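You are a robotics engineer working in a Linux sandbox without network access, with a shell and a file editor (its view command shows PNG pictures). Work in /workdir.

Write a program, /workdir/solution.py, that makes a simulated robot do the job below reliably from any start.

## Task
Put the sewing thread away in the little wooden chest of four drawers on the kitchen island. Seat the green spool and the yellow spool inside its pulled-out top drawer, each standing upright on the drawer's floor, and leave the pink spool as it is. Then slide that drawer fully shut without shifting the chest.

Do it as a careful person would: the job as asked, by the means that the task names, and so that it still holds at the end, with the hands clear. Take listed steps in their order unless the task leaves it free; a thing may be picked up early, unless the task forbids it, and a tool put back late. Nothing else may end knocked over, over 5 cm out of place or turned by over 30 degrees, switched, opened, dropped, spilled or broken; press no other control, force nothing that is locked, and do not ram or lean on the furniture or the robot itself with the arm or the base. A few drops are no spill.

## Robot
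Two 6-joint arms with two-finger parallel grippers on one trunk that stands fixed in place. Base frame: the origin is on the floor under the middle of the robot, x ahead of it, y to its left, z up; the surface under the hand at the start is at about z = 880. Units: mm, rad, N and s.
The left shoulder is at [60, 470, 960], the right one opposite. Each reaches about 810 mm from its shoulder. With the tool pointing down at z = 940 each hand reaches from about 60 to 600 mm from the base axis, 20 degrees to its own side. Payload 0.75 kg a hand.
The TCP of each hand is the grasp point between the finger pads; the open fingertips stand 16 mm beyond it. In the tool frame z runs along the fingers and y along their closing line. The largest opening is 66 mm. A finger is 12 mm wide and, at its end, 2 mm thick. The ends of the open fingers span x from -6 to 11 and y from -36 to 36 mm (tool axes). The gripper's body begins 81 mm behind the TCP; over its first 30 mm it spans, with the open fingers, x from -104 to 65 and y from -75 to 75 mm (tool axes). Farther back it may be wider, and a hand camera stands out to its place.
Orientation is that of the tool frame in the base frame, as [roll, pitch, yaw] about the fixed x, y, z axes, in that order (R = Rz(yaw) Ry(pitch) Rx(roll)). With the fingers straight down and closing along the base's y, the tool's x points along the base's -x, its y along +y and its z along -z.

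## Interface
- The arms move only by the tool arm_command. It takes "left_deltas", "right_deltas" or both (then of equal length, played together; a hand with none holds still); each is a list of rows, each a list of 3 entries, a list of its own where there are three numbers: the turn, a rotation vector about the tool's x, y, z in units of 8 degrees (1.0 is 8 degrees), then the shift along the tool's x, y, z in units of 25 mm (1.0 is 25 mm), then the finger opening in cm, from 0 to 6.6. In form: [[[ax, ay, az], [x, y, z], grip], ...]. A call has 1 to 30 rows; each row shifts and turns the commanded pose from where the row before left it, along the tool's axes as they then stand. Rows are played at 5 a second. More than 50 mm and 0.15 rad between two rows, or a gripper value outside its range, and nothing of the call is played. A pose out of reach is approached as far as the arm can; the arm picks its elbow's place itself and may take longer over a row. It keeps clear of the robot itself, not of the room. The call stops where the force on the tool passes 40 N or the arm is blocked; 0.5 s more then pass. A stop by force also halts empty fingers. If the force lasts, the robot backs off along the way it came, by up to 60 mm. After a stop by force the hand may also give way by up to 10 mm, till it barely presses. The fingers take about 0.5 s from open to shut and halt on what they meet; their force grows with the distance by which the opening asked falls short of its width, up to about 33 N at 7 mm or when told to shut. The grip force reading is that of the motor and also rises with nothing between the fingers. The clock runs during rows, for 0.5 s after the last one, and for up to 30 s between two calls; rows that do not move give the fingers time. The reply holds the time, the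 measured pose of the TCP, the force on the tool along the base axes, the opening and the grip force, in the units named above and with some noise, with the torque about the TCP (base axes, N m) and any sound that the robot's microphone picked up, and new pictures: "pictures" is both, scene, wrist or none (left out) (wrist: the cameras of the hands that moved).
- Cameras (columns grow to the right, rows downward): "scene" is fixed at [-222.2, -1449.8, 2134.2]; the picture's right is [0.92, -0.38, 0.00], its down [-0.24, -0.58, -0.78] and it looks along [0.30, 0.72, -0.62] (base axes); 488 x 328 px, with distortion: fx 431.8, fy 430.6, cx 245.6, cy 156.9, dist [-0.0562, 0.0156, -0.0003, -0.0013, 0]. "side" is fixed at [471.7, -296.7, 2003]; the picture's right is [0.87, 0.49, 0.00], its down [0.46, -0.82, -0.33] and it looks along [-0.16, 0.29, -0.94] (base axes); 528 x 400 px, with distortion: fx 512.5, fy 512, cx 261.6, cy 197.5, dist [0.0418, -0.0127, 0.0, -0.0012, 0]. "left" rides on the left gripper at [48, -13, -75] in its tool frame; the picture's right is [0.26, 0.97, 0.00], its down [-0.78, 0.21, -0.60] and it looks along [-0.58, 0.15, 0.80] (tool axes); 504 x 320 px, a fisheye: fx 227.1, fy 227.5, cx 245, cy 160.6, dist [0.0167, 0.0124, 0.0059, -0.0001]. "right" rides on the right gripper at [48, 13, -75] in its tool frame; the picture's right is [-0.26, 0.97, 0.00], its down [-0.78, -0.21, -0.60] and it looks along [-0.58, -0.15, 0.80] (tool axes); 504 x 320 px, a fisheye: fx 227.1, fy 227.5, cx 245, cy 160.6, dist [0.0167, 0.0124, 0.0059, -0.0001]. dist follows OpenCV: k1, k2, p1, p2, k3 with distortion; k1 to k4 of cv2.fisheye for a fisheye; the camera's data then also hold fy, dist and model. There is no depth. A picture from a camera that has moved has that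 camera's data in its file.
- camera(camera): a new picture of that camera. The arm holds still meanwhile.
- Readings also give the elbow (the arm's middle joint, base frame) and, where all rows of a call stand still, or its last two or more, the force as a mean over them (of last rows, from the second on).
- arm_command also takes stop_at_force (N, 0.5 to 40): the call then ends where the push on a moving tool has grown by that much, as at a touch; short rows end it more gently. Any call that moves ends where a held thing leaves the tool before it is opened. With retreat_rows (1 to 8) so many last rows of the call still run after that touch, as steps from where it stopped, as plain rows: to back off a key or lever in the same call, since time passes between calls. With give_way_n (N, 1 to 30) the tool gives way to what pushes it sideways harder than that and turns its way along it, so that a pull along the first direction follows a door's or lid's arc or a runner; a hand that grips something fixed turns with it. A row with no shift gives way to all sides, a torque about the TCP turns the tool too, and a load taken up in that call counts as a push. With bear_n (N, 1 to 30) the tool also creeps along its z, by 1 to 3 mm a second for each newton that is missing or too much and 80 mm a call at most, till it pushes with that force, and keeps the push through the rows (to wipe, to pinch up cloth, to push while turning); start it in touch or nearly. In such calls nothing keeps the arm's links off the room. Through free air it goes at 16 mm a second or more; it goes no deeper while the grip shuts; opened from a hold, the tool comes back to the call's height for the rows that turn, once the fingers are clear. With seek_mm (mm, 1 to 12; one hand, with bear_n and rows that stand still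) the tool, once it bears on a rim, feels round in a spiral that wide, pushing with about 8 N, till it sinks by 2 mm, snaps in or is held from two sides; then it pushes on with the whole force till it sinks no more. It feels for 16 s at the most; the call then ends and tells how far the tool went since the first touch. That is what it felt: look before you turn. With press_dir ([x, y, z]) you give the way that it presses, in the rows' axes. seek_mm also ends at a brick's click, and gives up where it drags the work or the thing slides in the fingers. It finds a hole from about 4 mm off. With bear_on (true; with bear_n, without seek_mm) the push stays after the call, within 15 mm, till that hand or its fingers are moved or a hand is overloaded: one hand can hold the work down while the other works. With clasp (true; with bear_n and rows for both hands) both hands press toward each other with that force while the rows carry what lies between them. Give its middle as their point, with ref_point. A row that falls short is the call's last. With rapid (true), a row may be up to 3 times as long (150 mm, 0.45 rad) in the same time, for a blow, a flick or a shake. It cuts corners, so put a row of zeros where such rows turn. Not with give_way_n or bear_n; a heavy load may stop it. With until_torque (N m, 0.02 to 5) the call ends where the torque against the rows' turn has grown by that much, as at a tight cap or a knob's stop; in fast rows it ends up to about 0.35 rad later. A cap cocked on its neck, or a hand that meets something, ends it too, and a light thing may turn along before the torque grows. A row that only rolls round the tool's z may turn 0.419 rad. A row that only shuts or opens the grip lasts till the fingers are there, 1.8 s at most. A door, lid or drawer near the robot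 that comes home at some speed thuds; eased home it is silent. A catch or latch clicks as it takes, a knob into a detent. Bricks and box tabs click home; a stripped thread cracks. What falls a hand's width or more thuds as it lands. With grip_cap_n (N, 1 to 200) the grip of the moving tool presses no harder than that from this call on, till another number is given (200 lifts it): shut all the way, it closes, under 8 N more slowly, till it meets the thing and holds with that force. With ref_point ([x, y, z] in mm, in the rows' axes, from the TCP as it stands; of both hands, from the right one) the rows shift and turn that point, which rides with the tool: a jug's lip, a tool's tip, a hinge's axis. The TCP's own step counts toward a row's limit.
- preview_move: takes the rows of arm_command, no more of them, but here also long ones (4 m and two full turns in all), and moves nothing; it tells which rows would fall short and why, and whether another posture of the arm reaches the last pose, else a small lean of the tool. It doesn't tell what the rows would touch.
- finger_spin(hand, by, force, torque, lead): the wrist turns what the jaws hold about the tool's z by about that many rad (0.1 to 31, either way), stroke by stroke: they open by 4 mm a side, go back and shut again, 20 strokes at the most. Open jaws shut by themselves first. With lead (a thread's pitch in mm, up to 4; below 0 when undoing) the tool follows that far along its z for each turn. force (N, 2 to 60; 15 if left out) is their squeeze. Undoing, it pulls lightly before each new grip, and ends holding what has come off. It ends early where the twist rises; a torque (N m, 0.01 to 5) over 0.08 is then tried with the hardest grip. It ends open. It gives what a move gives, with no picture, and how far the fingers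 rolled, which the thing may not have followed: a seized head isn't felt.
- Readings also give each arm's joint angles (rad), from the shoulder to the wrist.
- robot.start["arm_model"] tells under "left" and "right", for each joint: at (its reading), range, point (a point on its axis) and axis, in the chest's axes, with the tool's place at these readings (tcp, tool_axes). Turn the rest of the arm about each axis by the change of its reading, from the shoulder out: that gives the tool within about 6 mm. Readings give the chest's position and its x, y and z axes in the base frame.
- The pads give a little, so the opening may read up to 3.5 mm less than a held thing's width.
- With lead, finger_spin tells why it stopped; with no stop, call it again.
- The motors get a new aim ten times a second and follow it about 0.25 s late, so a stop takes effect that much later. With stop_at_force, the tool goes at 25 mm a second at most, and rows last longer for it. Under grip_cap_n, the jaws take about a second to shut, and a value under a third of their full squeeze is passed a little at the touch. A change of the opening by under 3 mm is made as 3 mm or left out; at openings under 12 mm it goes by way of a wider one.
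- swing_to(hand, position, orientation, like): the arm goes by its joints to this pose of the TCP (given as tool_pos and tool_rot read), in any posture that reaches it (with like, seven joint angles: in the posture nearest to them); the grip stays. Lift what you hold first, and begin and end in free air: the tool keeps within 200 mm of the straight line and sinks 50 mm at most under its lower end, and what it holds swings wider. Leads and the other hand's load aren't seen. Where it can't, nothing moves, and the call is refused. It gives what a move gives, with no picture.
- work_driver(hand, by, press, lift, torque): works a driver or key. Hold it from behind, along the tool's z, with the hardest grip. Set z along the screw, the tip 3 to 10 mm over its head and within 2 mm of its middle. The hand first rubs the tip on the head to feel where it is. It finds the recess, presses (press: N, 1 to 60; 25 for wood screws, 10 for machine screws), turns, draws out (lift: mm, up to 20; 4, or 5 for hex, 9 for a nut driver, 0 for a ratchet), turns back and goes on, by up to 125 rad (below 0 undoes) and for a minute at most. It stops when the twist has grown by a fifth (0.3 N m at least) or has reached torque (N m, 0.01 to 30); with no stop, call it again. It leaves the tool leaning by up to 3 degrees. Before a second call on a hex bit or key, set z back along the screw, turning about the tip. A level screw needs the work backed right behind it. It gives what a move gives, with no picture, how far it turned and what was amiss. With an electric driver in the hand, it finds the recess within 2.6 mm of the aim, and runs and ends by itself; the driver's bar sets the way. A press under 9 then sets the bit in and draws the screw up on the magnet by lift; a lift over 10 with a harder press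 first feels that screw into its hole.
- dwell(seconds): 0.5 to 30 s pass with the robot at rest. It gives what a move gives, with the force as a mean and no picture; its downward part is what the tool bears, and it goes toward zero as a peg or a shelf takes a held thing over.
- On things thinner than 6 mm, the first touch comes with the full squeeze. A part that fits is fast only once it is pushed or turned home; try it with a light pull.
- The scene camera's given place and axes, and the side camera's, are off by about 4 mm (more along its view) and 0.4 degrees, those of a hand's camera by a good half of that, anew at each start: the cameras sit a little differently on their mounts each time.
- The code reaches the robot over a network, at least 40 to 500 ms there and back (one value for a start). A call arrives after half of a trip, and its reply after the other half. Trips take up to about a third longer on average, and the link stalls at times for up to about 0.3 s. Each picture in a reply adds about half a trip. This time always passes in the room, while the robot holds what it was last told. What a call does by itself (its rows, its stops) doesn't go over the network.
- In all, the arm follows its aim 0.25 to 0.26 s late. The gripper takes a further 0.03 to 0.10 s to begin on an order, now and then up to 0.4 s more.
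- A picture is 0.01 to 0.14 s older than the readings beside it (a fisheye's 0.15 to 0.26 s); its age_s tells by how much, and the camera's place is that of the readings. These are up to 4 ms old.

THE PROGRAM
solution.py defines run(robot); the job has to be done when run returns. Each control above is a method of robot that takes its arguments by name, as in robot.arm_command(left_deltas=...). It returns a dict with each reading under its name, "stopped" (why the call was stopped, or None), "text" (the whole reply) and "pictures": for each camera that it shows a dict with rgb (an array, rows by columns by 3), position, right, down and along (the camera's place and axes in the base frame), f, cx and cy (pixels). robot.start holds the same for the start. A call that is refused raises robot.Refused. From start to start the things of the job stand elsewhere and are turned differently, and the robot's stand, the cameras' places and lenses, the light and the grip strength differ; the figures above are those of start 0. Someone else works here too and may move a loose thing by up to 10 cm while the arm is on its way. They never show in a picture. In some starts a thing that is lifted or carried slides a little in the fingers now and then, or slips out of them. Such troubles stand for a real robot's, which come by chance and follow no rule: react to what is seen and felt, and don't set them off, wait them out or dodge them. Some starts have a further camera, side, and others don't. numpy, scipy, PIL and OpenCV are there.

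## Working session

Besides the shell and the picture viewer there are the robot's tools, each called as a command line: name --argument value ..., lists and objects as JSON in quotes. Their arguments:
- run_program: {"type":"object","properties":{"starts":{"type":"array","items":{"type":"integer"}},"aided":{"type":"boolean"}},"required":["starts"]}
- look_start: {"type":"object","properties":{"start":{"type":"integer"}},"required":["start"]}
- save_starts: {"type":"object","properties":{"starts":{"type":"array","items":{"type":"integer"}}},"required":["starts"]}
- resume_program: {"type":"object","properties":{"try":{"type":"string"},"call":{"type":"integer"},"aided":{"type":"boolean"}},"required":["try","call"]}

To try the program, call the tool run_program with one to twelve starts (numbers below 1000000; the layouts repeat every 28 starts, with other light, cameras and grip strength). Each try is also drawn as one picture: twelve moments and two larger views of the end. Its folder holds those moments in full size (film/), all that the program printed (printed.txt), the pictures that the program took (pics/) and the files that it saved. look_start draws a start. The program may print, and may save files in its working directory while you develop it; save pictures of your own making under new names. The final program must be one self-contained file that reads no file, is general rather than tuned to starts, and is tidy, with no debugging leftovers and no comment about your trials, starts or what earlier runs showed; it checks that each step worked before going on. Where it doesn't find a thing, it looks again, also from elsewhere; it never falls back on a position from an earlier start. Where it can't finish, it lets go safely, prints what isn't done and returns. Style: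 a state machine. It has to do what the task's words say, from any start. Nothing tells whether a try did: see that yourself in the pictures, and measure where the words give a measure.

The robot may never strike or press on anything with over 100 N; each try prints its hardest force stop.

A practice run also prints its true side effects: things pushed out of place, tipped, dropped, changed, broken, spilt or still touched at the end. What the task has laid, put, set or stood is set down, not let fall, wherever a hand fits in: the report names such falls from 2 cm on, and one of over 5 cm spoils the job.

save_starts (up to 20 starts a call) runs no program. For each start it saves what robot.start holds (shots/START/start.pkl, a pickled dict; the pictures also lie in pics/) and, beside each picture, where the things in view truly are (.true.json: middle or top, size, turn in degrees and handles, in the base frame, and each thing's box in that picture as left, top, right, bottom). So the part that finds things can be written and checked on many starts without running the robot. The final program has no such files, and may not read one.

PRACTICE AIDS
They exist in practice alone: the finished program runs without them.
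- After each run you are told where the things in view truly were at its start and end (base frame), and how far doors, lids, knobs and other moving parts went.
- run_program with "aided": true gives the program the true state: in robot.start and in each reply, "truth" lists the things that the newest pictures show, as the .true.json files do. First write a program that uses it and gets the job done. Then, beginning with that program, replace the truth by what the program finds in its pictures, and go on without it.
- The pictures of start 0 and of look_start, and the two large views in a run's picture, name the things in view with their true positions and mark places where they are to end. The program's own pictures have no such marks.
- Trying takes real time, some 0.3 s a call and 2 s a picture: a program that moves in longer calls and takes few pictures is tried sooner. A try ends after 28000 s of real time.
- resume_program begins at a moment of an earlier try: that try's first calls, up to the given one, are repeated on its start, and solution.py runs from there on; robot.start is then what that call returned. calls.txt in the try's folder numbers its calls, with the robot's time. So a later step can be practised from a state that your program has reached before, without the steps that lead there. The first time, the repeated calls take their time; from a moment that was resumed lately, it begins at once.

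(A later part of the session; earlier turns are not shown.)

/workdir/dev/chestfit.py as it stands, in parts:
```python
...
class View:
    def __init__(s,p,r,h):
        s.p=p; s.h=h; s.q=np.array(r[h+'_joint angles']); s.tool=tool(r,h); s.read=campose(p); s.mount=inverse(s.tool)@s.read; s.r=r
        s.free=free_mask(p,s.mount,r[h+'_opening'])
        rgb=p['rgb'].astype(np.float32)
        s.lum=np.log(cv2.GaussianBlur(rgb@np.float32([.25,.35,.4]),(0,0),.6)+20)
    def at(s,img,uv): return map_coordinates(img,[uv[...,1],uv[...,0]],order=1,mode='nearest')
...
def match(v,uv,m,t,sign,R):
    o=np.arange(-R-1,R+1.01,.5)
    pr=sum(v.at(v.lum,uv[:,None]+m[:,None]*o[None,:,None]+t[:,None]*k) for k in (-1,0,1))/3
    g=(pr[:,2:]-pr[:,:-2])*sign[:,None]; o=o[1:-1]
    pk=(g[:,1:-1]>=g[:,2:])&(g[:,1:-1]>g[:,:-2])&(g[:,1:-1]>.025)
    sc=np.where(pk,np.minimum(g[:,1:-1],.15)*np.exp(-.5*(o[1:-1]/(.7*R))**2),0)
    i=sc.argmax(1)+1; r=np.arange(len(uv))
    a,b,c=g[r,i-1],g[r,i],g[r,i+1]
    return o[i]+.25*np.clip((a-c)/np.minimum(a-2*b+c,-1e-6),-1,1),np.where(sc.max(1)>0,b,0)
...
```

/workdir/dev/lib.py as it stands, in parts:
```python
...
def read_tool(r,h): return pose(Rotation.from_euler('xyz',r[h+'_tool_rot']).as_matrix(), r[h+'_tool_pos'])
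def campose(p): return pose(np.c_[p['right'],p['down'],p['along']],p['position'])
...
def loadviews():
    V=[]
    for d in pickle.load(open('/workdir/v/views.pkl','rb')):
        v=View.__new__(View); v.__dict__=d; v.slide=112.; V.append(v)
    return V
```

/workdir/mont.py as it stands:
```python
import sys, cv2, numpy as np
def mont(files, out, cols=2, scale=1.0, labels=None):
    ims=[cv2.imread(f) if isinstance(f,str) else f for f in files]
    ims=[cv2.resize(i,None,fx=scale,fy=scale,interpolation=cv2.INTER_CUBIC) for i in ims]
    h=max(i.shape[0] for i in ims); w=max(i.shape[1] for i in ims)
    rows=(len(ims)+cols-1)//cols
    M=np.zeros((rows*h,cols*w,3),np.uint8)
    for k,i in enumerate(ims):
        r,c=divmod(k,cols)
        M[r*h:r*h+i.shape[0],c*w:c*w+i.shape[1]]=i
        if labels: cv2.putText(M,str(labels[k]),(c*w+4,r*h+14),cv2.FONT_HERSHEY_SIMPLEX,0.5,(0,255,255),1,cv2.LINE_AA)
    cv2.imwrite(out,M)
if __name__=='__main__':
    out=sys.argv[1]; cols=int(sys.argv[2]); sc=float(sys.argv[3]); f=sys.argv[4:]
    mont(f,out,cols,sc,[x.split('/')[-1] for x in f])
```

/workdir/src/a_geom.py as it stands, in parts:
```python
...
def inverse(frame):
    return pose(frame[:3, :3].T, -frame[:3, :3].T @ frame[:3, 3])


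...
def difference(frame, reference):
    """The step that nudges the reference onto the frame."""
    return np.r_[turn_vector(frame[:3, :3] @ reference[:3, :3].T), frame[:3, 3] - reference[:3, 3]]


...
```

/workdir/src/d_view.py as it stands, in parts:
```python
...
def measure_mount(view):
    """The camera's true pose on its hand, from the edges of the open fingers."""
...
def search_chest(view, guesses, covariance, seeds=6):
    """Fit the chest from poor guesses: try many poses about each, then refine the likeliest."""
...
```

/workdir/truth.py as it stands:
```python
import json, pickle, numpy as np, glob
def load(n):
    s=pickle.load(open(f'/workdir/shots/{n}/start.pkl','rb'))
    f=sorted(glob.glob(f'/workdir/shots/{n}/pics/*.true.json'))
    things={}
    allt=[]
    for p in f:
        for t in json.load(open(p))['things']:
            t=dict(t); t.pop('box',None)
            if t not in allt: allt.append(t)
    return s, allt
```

View /workdir/v/a.png

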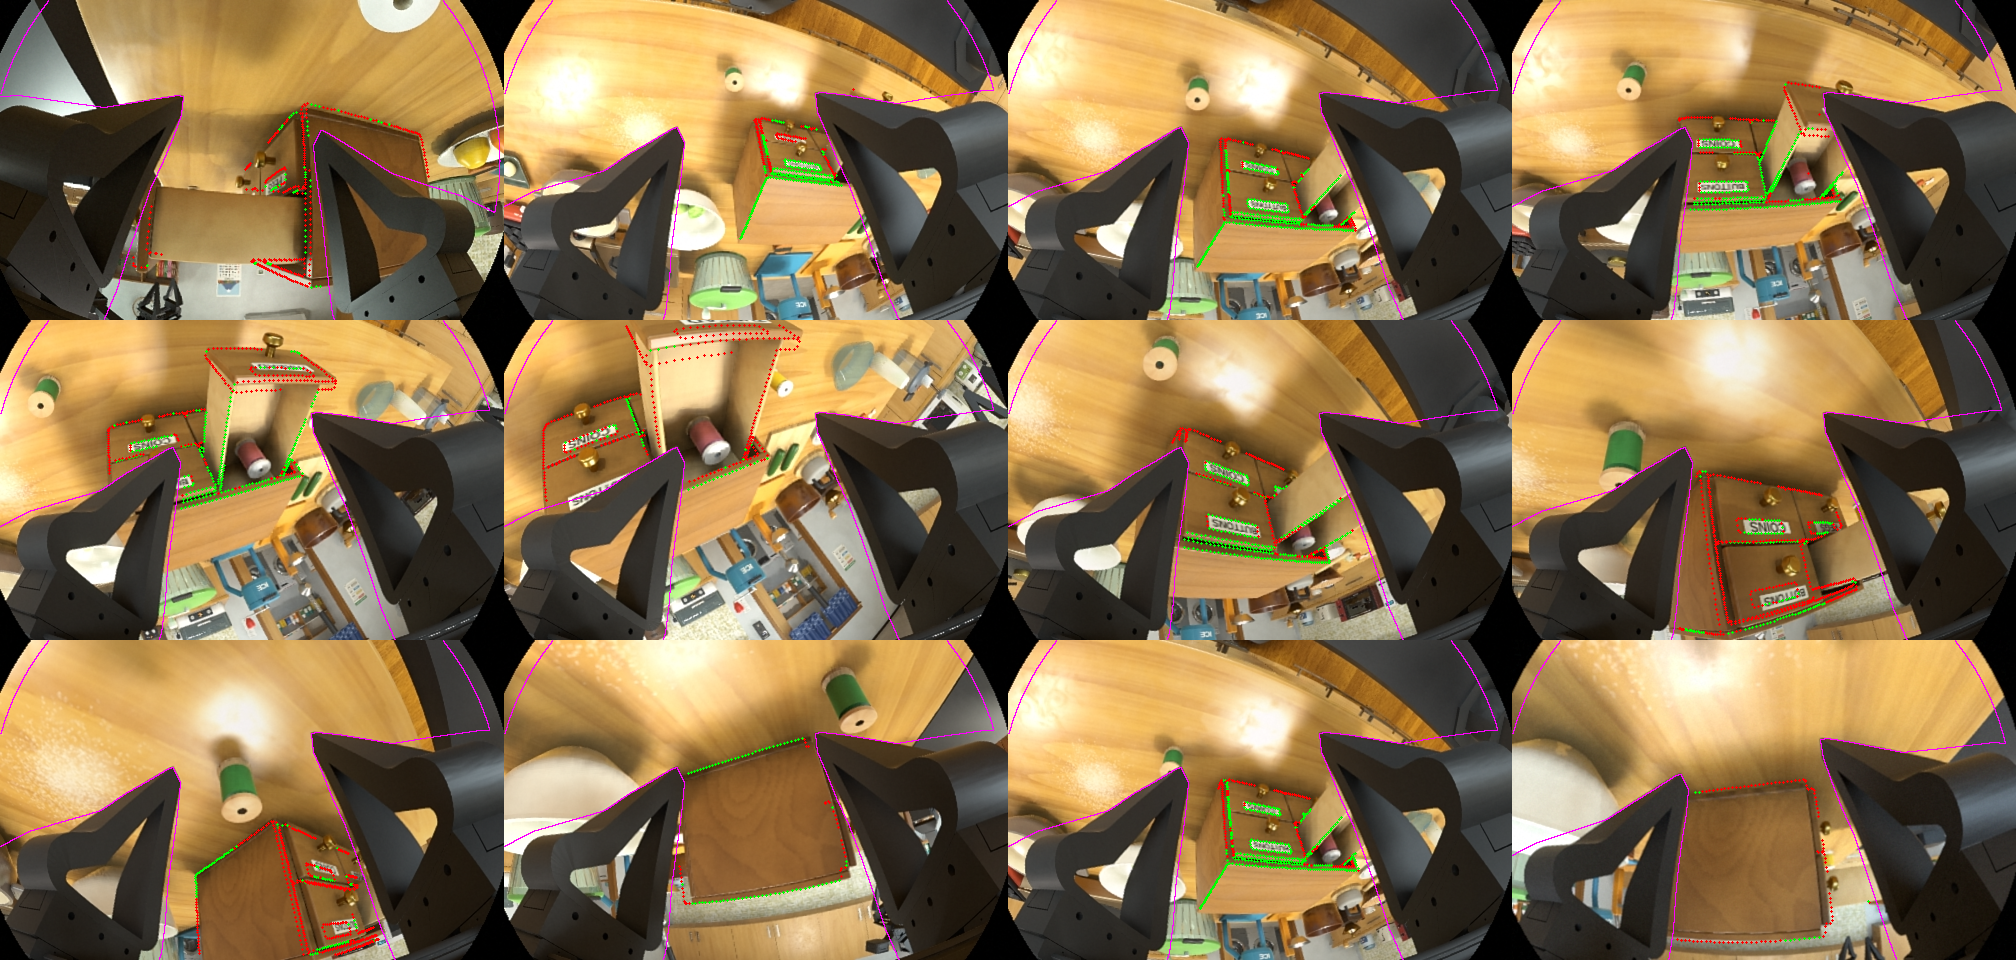

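```bash
cd /workdir/dev; python3 -c "
from lib import *
V=loadviews()
log=pickle.load(open('/workdir/runs/005_start19/log.pkl','rb')); s=log[0][2]
p=s['pictures']['right']; m=inverse(read_tool(s,'right'))@campose(p)
print('mount',difference(V[86].mount,m))
for i in (9,86,87,88,89,90,91,92,93,94,95,118):
    v=V[i]; cov=np.diag([.02]*3+[6]*3+[.5])**2
    f,_=search_chest(v,[(v.camera,112.)],cov)
    d=difference(f.camera,v.camera); print(i,v.fit.matched,v.fit.expected,'->',f.matched,f.expected,np.degrees(d[:3]),d[3:],np.sqrt(np.diag(f.covariance))[3:6], difference(measure_mount(v),v.mount)[3:])
"
```

```text
mount [ 0.    0.   -0.    0.07  1.1  -3.34]
9 161 343 -> 181 344 [ 0.27 -0.53 -0.18] [-1.13  3.99 -2.41] [0.72 0.73 1.15] [ 0.16  0.12 -0.46]
86 227 344 -> 224 350 [0.18 0.05 0.08] [ 0.43 -0.95 -0.35] [3.46 2.94 2.5 ] [-0.04  0.01 -0.12]
87 329 484 -> 335 485 [0.21 0.36 0.26] [ 1.64 -1.49  0.76] [2.61 1.97 1.45] [ 0.02 -0.09 -0.21]
88 288 430 -> 300 428 [0.29 0.21 0.12] [ 2.84 -0.59 -0.66] [2.29 1.95 1.64] [ 0.07 -0.14 -0.33]
89 246 454 -> 339 452 [0.77 1.75 1.13] [ 9.27 -4.03  1.92] [0.93 0.74 0.79] [ 0.05 -0.14 -0.27]
90 170 341 -> 224 346 [0.67 1.26 0.66] [ 7.62 -4.13  0.92] [0.79 0.5  0.88] [ 0.08 -0.08 -0.3 ]
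91 270 414 -> 278 414 [0.28 0.65 0.34] [ 3.68 -0.34  0.02] [2.44 1.73 0.87] [ 0.09 -0.18 -0.39]
92 231 508 -> 297 507 [0.84 0.59 0.05] [ 9.53 -0.71 -5.  ] [1.13 0.61 1.16] [ 0.08 -0.15 -0.38]
93 196 439 -> 256 437 [0.88 1.54 0.46] [12.86 -0.35  0.89] [0.73 0.9  1.16] [ 0.06 -0.04 -0.16]
94 79 103 -> 95 100 [ 0.29  0.17 -0.31] [ 6.99 -0.43 -0.97] [2.47 1.43 2.61] [ 0.07 -0.12 -0.2 ]
95 348 487 -> 346 487 [-0.02  0.19  0.07] [ 0.67 -0.19  0.71] [2.58 1.94 1.46] [ 0.03 -0.08 -0.18]
118 51 107 -> 81 109 [-0.4  -0.76 -0.18] [-2.31 -5.58  1.54] [3.07 1.2  1.94] [ 0.04 -0.17 -0.51]
```

```bash
cd /workdir/dev; cat t5.py; python3 - <<'E'
s=open('chestfit.py').read()
s=s.replace("s.lum=np.log(cv2.GaussianBlur(rgb@np.float32([.25,.35,.4]),(0,0),.6)+20)","s.lum=np.log(cv2.GaussianBlur(rgb@np.float32([.25,.35,.4]),(0,0),.6)+20)")
s=s.replace("    pr=sum(v.at(v.lum,","    if not hasattr(v,'lin'): v.lin=np.exp(v.lum)\n    pr=sum(v.at(v.lin,")
s=s.replace("    g=(pr[:,2:]-pr[:,:-2])*sign[:,None]; o=o[1:-1]","    pr=pr/pr.mean(1,keepdims=True)\n    g=(pr[:,2:]-pr[:,:-2])*sign[:,None]; o=o[1:-1]")
open('chestfit.py','w').write(s)
E
python3 t7.py
```

```text
from chestfit import *
ALL=[v for v in pickle.load(open('/workdir/v/all.pkl','rb')) if v.n>120]
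P=dict(PAR); keys=list(P)
P.update(eval(sys.argv[1]) if len(sys.argv)>1 else {})
for it,R in enumerate((5,4,4,3,3,2,2,2)):
    B=chest_boxes(112.,P); E=edge_samples(B)
    dE=[(edge_samples(chest_boxes(112.,{**P,k:P[k]+.01}),E[4])[0]-E[0])/.01 for k in keys]
    A=np.eye(len(keys))*20; b=np.zeros(len(keys)); tot=0; good=0
    for v in ALL:
        v.T,v.n,v.N,I=refine(v,v.T,112.,(R,R),P,prior=inverse(v.O)@v.read); v.info=I
        X=E[0][I['idx']]; T=v.T; uv,m,t=normals(v,T,X,E[1][I['idx']],np.ones((len(X),3))); m*=np.sign((m*I['m']).sum(1))[:,None]
        off,g=match(v,uv,m,t,I['sign'],R)
        J=np.stack([((project(v.p,apply(inverse(nudged(T,e)),X))-uv)*m).sum(1)/e.sum() for e in np.diag([1e-4]*3+[1e-2]*3)],1)
        K=np.stack([((project(v.p,apply(inverse(T),X+.01*d[I['idx']]))-uv)*m).sum(1)/.01 for d in dE],1)
        w=np.minimum(g/.1,1)/(1+(off/(.5*R))**2)**2
        H=J.T@(J*w[:,None])+np.diag([400]*3+[.004]*3); C=K.T@(J*w[:,None])
        A+=K.T@(K*w[:,None])-C@np.linalg.solve(H,C.T); b+=K.T@(w*off)-C@np.linalg.solve(H,J.T@(w*off))
        tot+=v.N; good+=v.n
    d=np.linalg.solve(A,b)
    for k,x in zip(keys,d): P[k]+=1.4*x
    print(round(good/tot,3),{k:round(float(x),1) for k,x in P.items()})
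pickle.dump((P,ALL),open('/workdir/v/all2.pkl','wb'))
# statistics per pair of faces
from collections import defaultdict
S=defaultdict(list)
for v in ALL:
    I=v.info
    for i,a,b,s,g,e in zip(I['idx'],I['ia'],I['ib'],I['sign'],I['g'],I['e']):
        if s<0: a,b=b,a
        nm=lambda a:'bg' if a<0 else B[a//3][0]+'xyz'[a%3]
        S[(nm(a),nm(b),'xyz'[E[1][i].argmax()])].append((g,e))
for k,x in sorted(S.items(),key=lambda kv:-len(kv[1]))[:42]:
    x=np.array(x); f=x[:,0]>.04
    print(k,len(x),'found %.2f g %.2f e %.2f mad %.2f'%(f.mean(),np.median(x[f,0]),np.median(x[f,1]),np.median(abs(x[f,1]-np.median(x[f,1])))) if f.any() else '')
14 5483 0.88 0.55
10 5412 0.2 0.93
6 5320 0.11 0.97
4 5284 0.11 0.98
3 5262 0.11 0.98
2 5210 0.11 0.99
2 5216 0.11 0.99
[[[9.28, 4.01, 13.54], [16.6, 18.02, -21.4]], [[-1.65, 0.02, 13.2], [-18.2, 4.47, -33.58]], [[2.02, -0.27, 16.17], [7.03, -0.22, 16.29]]]
left [-0.03  0.01  0.01  0.17  0.23 -0.28] [0.06 0.03 0.1  1.8  1.45 2.07] [0.   0.   0.   4.09 4.87 4.8 ]
right [-0.02 -0.01  0.02 -0.17 -0.09  0.27] [0.06 0.05 0.09 1.76 1.5  2.11] [0.   0.   0.   3.79 5.83 4.27]
11 [array([-2. ,  0.5, -3.5]), array([ 0.2, -0.7,  1.6])]
12 [array([ 0.2,  1.2, -0.2]), array([-1. , -3.3, -1.1])]
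14 [array([-0.4, -0.2,  0.2]), array([2. , 0.6, 3.7])]
19 [array([ 2.3, -1.6,  1.3]), array([ 0.6,  1.7, -2.6])]
25 [array([-0.1,  0.2,  1.6]), array([ 2.3, -1.3, -1.4])]
26 [array([-0. ,  0.7, -1.4]), array([ 0.8,  2.1, -1.1])]
1 [array([ 0.6, -0.3, -2.7]), array([-2.5,  1. , -1.8])]
```

```bash
cd /workdir/dev; sed -i "s#^ALL=.*#P0,ALL=pickle.load(open('/workdir/v/all2.pkl','rb')); ALL=[v for v in ALL if v.n>120]#; s#^P=dict(PAR); keys=list(P)#P=dict(P0); P.update(W=106.,H=146.,Dp=160.); keys=[k for k in P if k not in ('W','H')]#; s#all2.pkl','wb'#all3.pkl','wb'#; s#(5,4,4,3,3,2,2,2)#(4,3,3,2,2,2,2,2)#" t5.py; python3 t5.py | tail -45
```

```text
0.732 {'tf': 7.8, 'wf': 48.2, 'z0': 72.0, 'z1': 136.1, 'lw': 27.8, 'l0': 115.1, 'l1': 128.4, 'wi': 41.2, 'wo': 44.2, 'zb': 75.9, 'zt': 126.4, 'tb': 6.5, 'dz': 65.2, 'ts': 8.1, 'W': 106.0, 'H': 146.0, 'Dp': 161.3}
0.732 {'tf': 7.8, 'wf': 48.2, 'z0': 72.0, 'z1': 136.1, 'lw': 27.8, 'l0': 115.2, 'l1': 128.4, 'wi': 41.2, 'wo': 44.2, 'zb': 75.9, 'zt': 126.4, 'tb': 6.5, 'dz': 65.2, 'ts': 8.1, 'W': 106.0, 'H': 146.0, 'Dp': 161.3}
0.732 {'tf': 7.8, 'wf': 48.2, 'z0': 72.0, 'z1': 136.1, 'lw': 27.8, 'l0': 115.1, 'l1': 128.4, 'wi': 41.2, 'wo': 44.2, 'zb': 75.9, 'zt': 126.4, 'tb': 6.5, 'dz': 65.2, 'ts': 8.0, 'W': 106.0, 'H': 146.0, 'Dp': 161.3}
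('wallz', 'wally', 'x') 5191 found 0.88 g 0.10 e 0.07 mad 0.31
('topz', 'topx', 'y') 4916 found 0.95 g 0.19 e 0.02 mad 0.14
('labelx', 'frontx', 'y') 4662 found 0.99 g 0.25 e 0.03 mad 0.23
('frontz', 'frontx', 'y') 2754 found 0.80 g 0.16 e -0.19 mad 0.21
('fronty', 'sidex', 'z') 2636 found 0.91 g 0.12 e 0.02 mad 0.27
('sidey', 'sidex', 'z') 2603 found 0.80 g 0.18 e -0.04 mad 0.31
('bg', 'frontx', 'y') 2293 found 0.20 g 0.06 e -0.57 mad 1.06
('topx', 'corex', 'y') 2077 found 0.89 g 0.22 e 0.18 mad 0.16
('frontz', 'corex', 'y') 1908 found 0.96 g 0.39 e 0.02 mad 0.14
('bg', 'sidex', 'z') 1854 found 0.92 g 0.26 e 0.02 mad 0.16
('labelx', 'frontMx', 'y') 1725 found 0.99 g 0.25 e -0.27 mad 0.27
('frontMz', 'frontMx', 'y') 1638 found 0.91 g 0.14 e 0.55 mad 0.39
('topx', 'backx', 'y') 1517 found 0.91 g 0.14 e -0.19 mad 0.17
('bg', 'frontMx', 'z') 1427 found 0.99 g 0.25 e -0.08 mad 0.10
('bg', 'sidey', 'x') 1349 found 0.89 g 0.18 e 0.01 mad 0.09
('topz', 'topy', 'x') 1235 found 0.79 g 0.11 e -0.04 mad 0.12
('bg', 'frontMx', 'y') 1124 found 0.93 g 0.15 e 0.63 mad 0.47
('labelx', 'frontx', 'z') 1105 found 1.00 g 0.25 e 0.06 mad 0.27
('floorz', 'frontMz', 'y') 950 found 0.83 g 0.11 e -0.15 mad 0.19
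('wallz', 'frontx', 'x') 768 found 1.00 g 0.33 e -0.04 mad 0.14
('bg', 'frontx', 'z') 736 found 0.82 g 0.22 e 0.02 mad 0.10
('wally', 'frontx', 'x') 670 found 0.97 g 0.21 e -0.01 mad 0.19
('bg', 'topx', 'y') 597 found 0.82 g 0.15 e -0.48 mad 0.61
('wallz', 'backx', 'x') 561 found 0.88 g 0.38 e -0.03 mad 0.26
('bg', 'sidey', 'z') 561 found 0.86 g 0.22 e -0.05 mad 0.13
('frontx', 'corex', 'z') 545 found 1.00 g 0.20 e 0.20 mad 0.28
('wallz', 'sidey', 'x') 500 found 0.95 g 0.27 e 0.07 mad 0.42
('wally', 'frontx', 'z') 421 found 0.10 g 0.05 e -1.73 mad 0.41
('sidey', 'topx', 'y') 398 found 0.07 g 0.09 e -1.58 mad 0.50
('fronty', 'corex', 'z') 394 found 0.83 g 0.19 e -0.20 mad 0.71
('wally', 'sidex', 'z') 370 found 0.42 g 0.08 e 0.91 mad 0.52
('labelx', 'frontMx', 'z') 363 found 0.99 g 0.24 e 0.47 mad 0.36
('wallz', 'corey', 'x') 344 found 0.80 g 0.28 e -0.06 mad 0.24
('wally', 'frontMy', 'z') 288 found 0.98 g 0.18 e -0.04 mad 0.13
('wallz', 'sidex', 'x') 283 found 0.95 g 0.37 e 0.00 mad 0.20
('frontx', 'corex', 'y') 275 found 0.94 g 0.21 e 0.27 mad 0.36
('wallz', 'corez', 'x') 270 found 0.96 g 0.39 e -0.06 mad 0.26
('topx', 'corey', 'y') 248 found 1.00 g 0.32 e -0.10 mad 0.23
('sidex', 'corez', 'z') 246 found 0.73 g 0.14 e 0.01 mad 0.33
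('wally', 'sidey', 'x') 236 found 0.99 g 0.36 e -0.23 mad 0.22
('wally', 'topx', 'y') 228 found 0.01 g 0.05 e -2.22 mad 0.02
('bg', 'sidex', 'y') 225 found 0.87 g 0.13 e 0.56 mad 0.41
```

```bash
cd /workdir/dev; python3 - <<'E'
from chestfit import *
from mont import mont
P,ALL=pickle.load(open('/workdir/v/all3.pkl','rb'))
ims=[]
A=[v for v in ALL if v.run=='005_start11' and v.h=='left']
for v,box in ((A[3],(150,0,400,190)),(A[6],(130,20,380,210)),(A[4],(140,0,390,190)),(A[9],(130,80,380,270))):
    x0,y0,x1,y1=box; s=4
    im=cv2.resize(v.p['rgb'][y0:y1,x0:x1,::-1],None,fx=s,fy=s,interpolation=cv2.INTER_CUBIC)
    for u,g in zip(v.info['uv'],v.info['good']): cv2.circle(im,tuple(np.round((u-[x0,y0]+.5)*s-.5).astype(int)),1,(0,255,0) if g else (0,0,255),-1)
    ims.append(im)
mont(ims,'/workdir/v/a.png',2)
E
```

```text
(no output)
```

View /workdir/v/a.png

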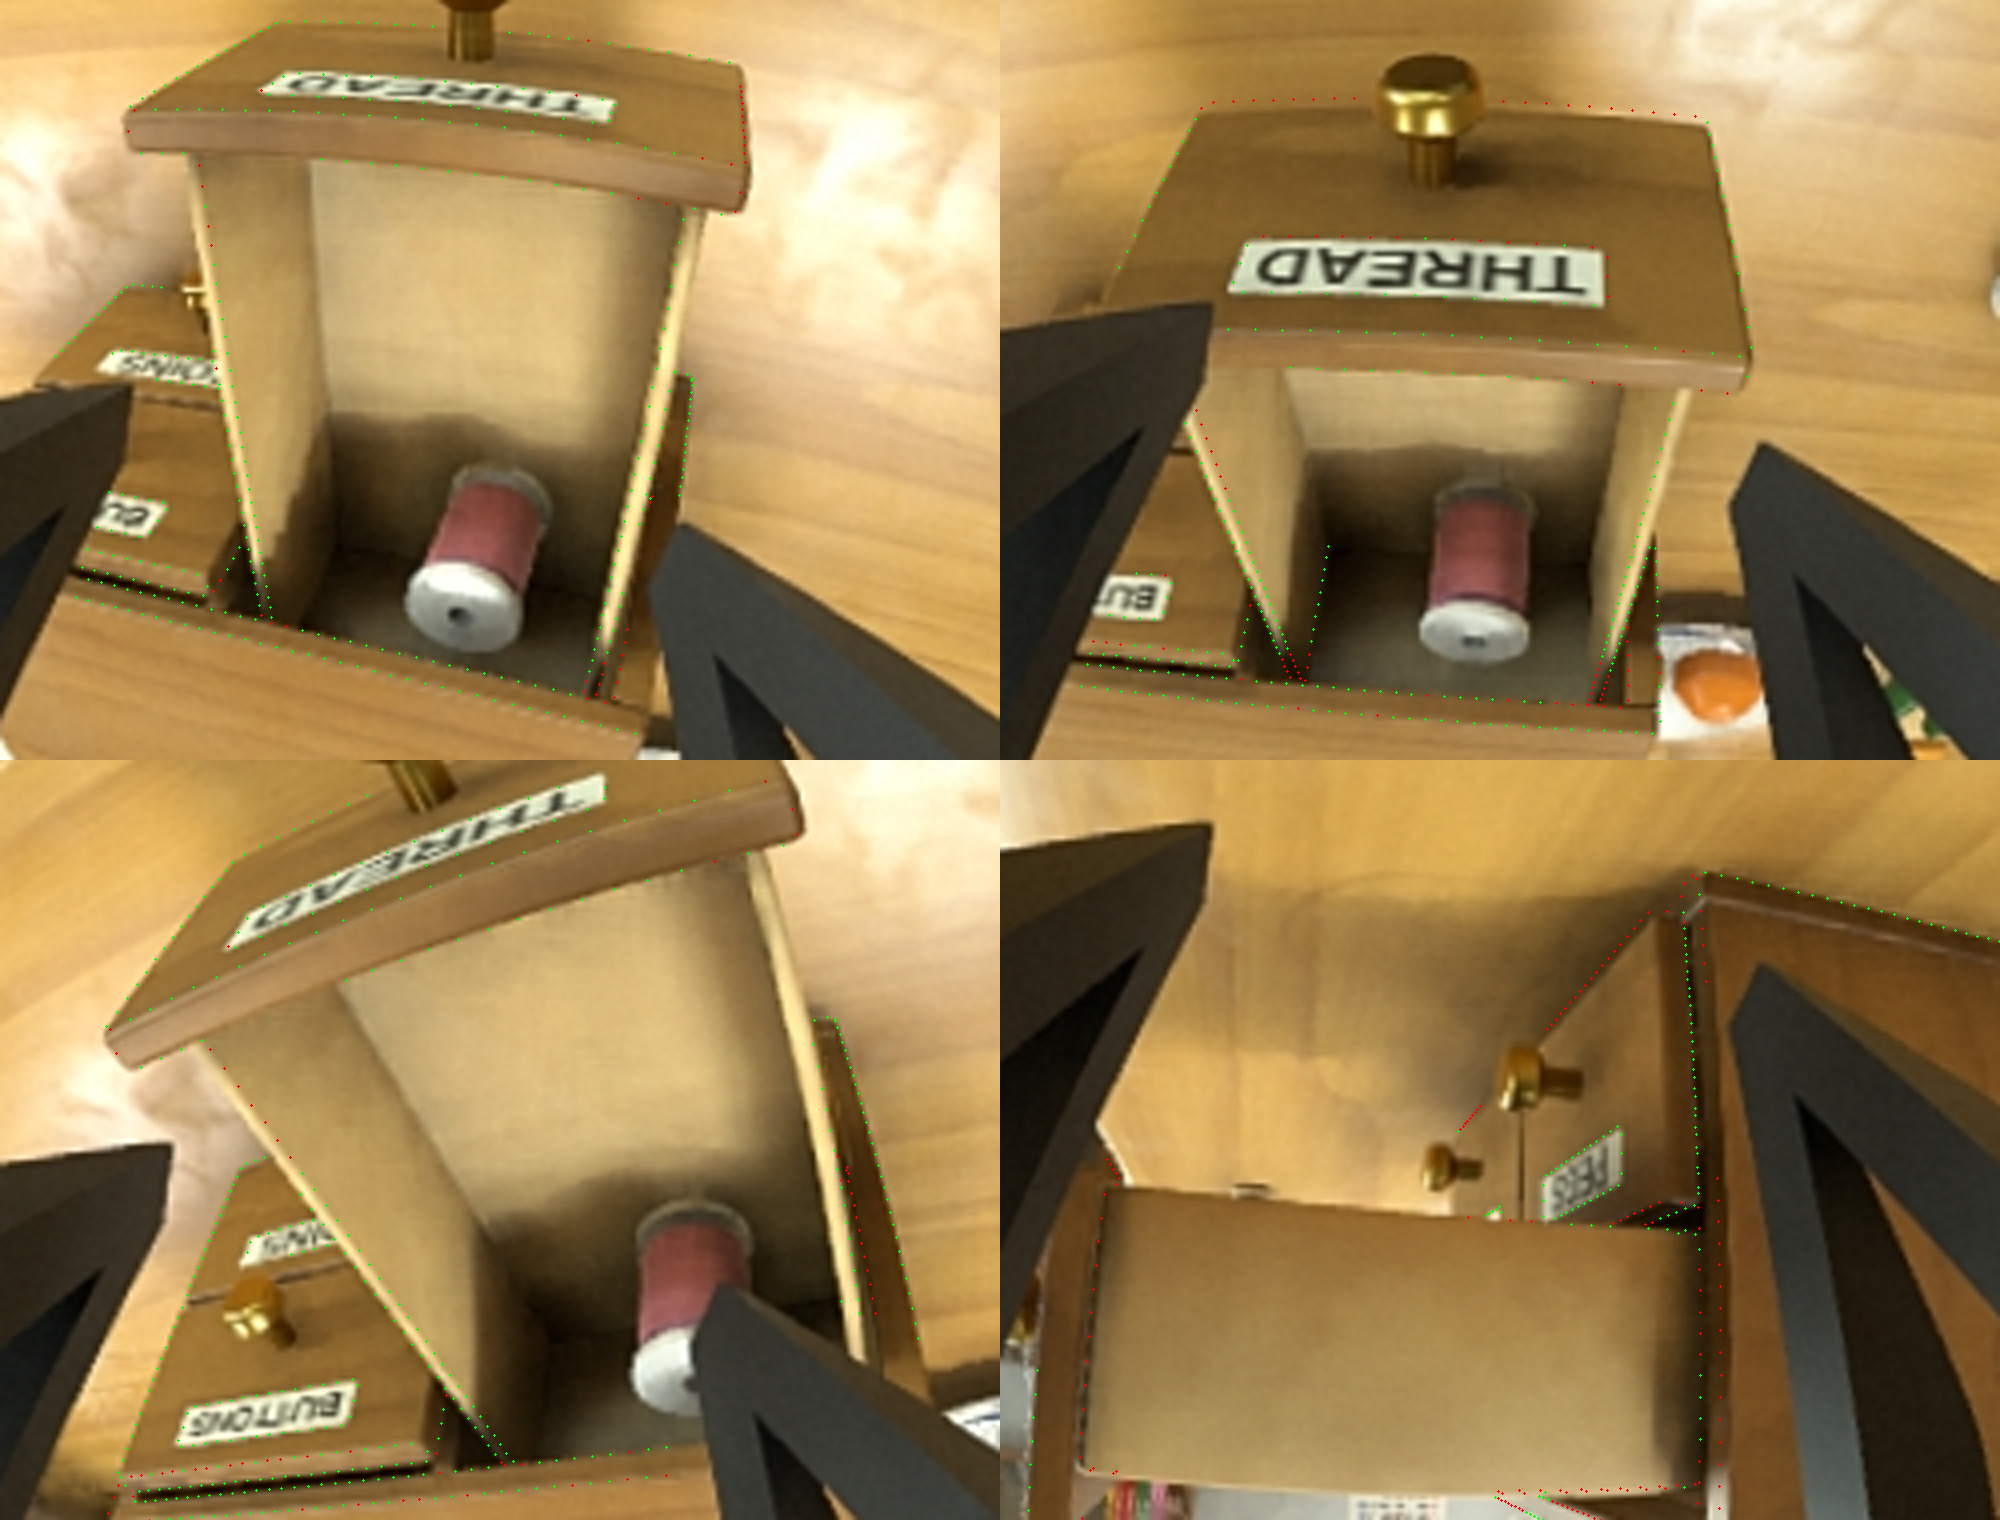

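```bash
cd /workdir/dev; sed -i "s#P.update(W=106.,H=146.,Dp=160.)#P.update(W=105.7,H=145.7,Dp=160.)#" t5.py; python3 t5.py "dict(z0=74.5)" | sed -n '1p;8,26p'
```

```text
0.726 {'tf': 7.7, 'wf': 48.1, 'z0': 73.5, 'z1': 136.0, 'lw': 27.7, 'l0': 114.9, 'l1': 128.0, 'wi': 41.0, 'wo': 44.0, 'zb': 75.8, 'zt': 126.2, 'tb': 6.5, 'dz': 64.9, 'ts': 8.3, 'W': 105.7, 'H': 145.7, 'Dp': 160.5}
0.733 {'tf': 7.8, 'wf': 48.1, 'z0': 71.8, 'z1': 135.9, 'lw': 27.8, 'l0': 114.9, 'l1': 128.2, 'wi': 41.1, 'wo': 44.2, 'zb': 75.8, 'zt': 126.2, 'tb': 6.5, 'dz': 65.1, 'ts': 8.5, 'W': 105.7, 'H': 145.7, 'Dp': 161.1}
('wallz', 'wally', 'x') 5195 found 0.88 g 0.10 e 0.10 mad 0.31
('topz', 'topx', 'y') 4828 found 0.95 g 0.19 e 0.02 mad 0.13
('labelx', 'frontx', 'y') 4674 found 0.99 g 0.25 e 0.04 mad 0.23
('frontz', 'frontx', 'y') 2949 found 0.79 g 0.16 e -0.21 mad 0.22
('sidey', 'sidex', 'z') 2548 found 0.83 g 0.19 e -0.02 mad 0.30
('bg', 'frontx', 'y') 2294 found 0.20 g 0.06 e -0.51 mad 1.10
('topx', 'corex', 'y') 2046 found 0.90 g 0.22 e 0.18 mad 0.17
('fronty', 'sidex', 'z') 1953 found 0.88 g 0.12 e -0.02 mad 0.34
('frontz', 'corex', 'y') 1909 found 0.96 g 0.39 e 0.02 mad 0.14
('bg', 'sidex', 'z') 1848 found 0.92 g 0.26 e -0.02 mad 0.14
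('labelx', 'frontMx', 'y') 1722 found 0.99 g 0.25 e -0.25 mad 0.25
('frontMz', 'frontMx', 'y') 1636 found 0.91 g 0.14 e 0.56 mad 0.38
('topx', 'backx', 'y') 1497 found 0.91 g 0.14 e -0.20 mad 0.16
('bg', 'frontMx', 'z') 1428 found 1.00 g 0.25 e -0.09 mad 0.10
('bg', 'sidey', 'x') 1354 found 0.89 g 0.18 e 0.01 mad 0.09
('topz', 'topy', 'x') 1236 found 0.79 g 0.11 e -0.05 mad 0.11
('bg', 'frontMx', 'y') 1123 found 0.93 g 0.15 e 0.74 mad 0.45
('labelx', 'frontx', 'z') 1108 found 0.99 g 0.25 e 0.03 mad 0.27
```

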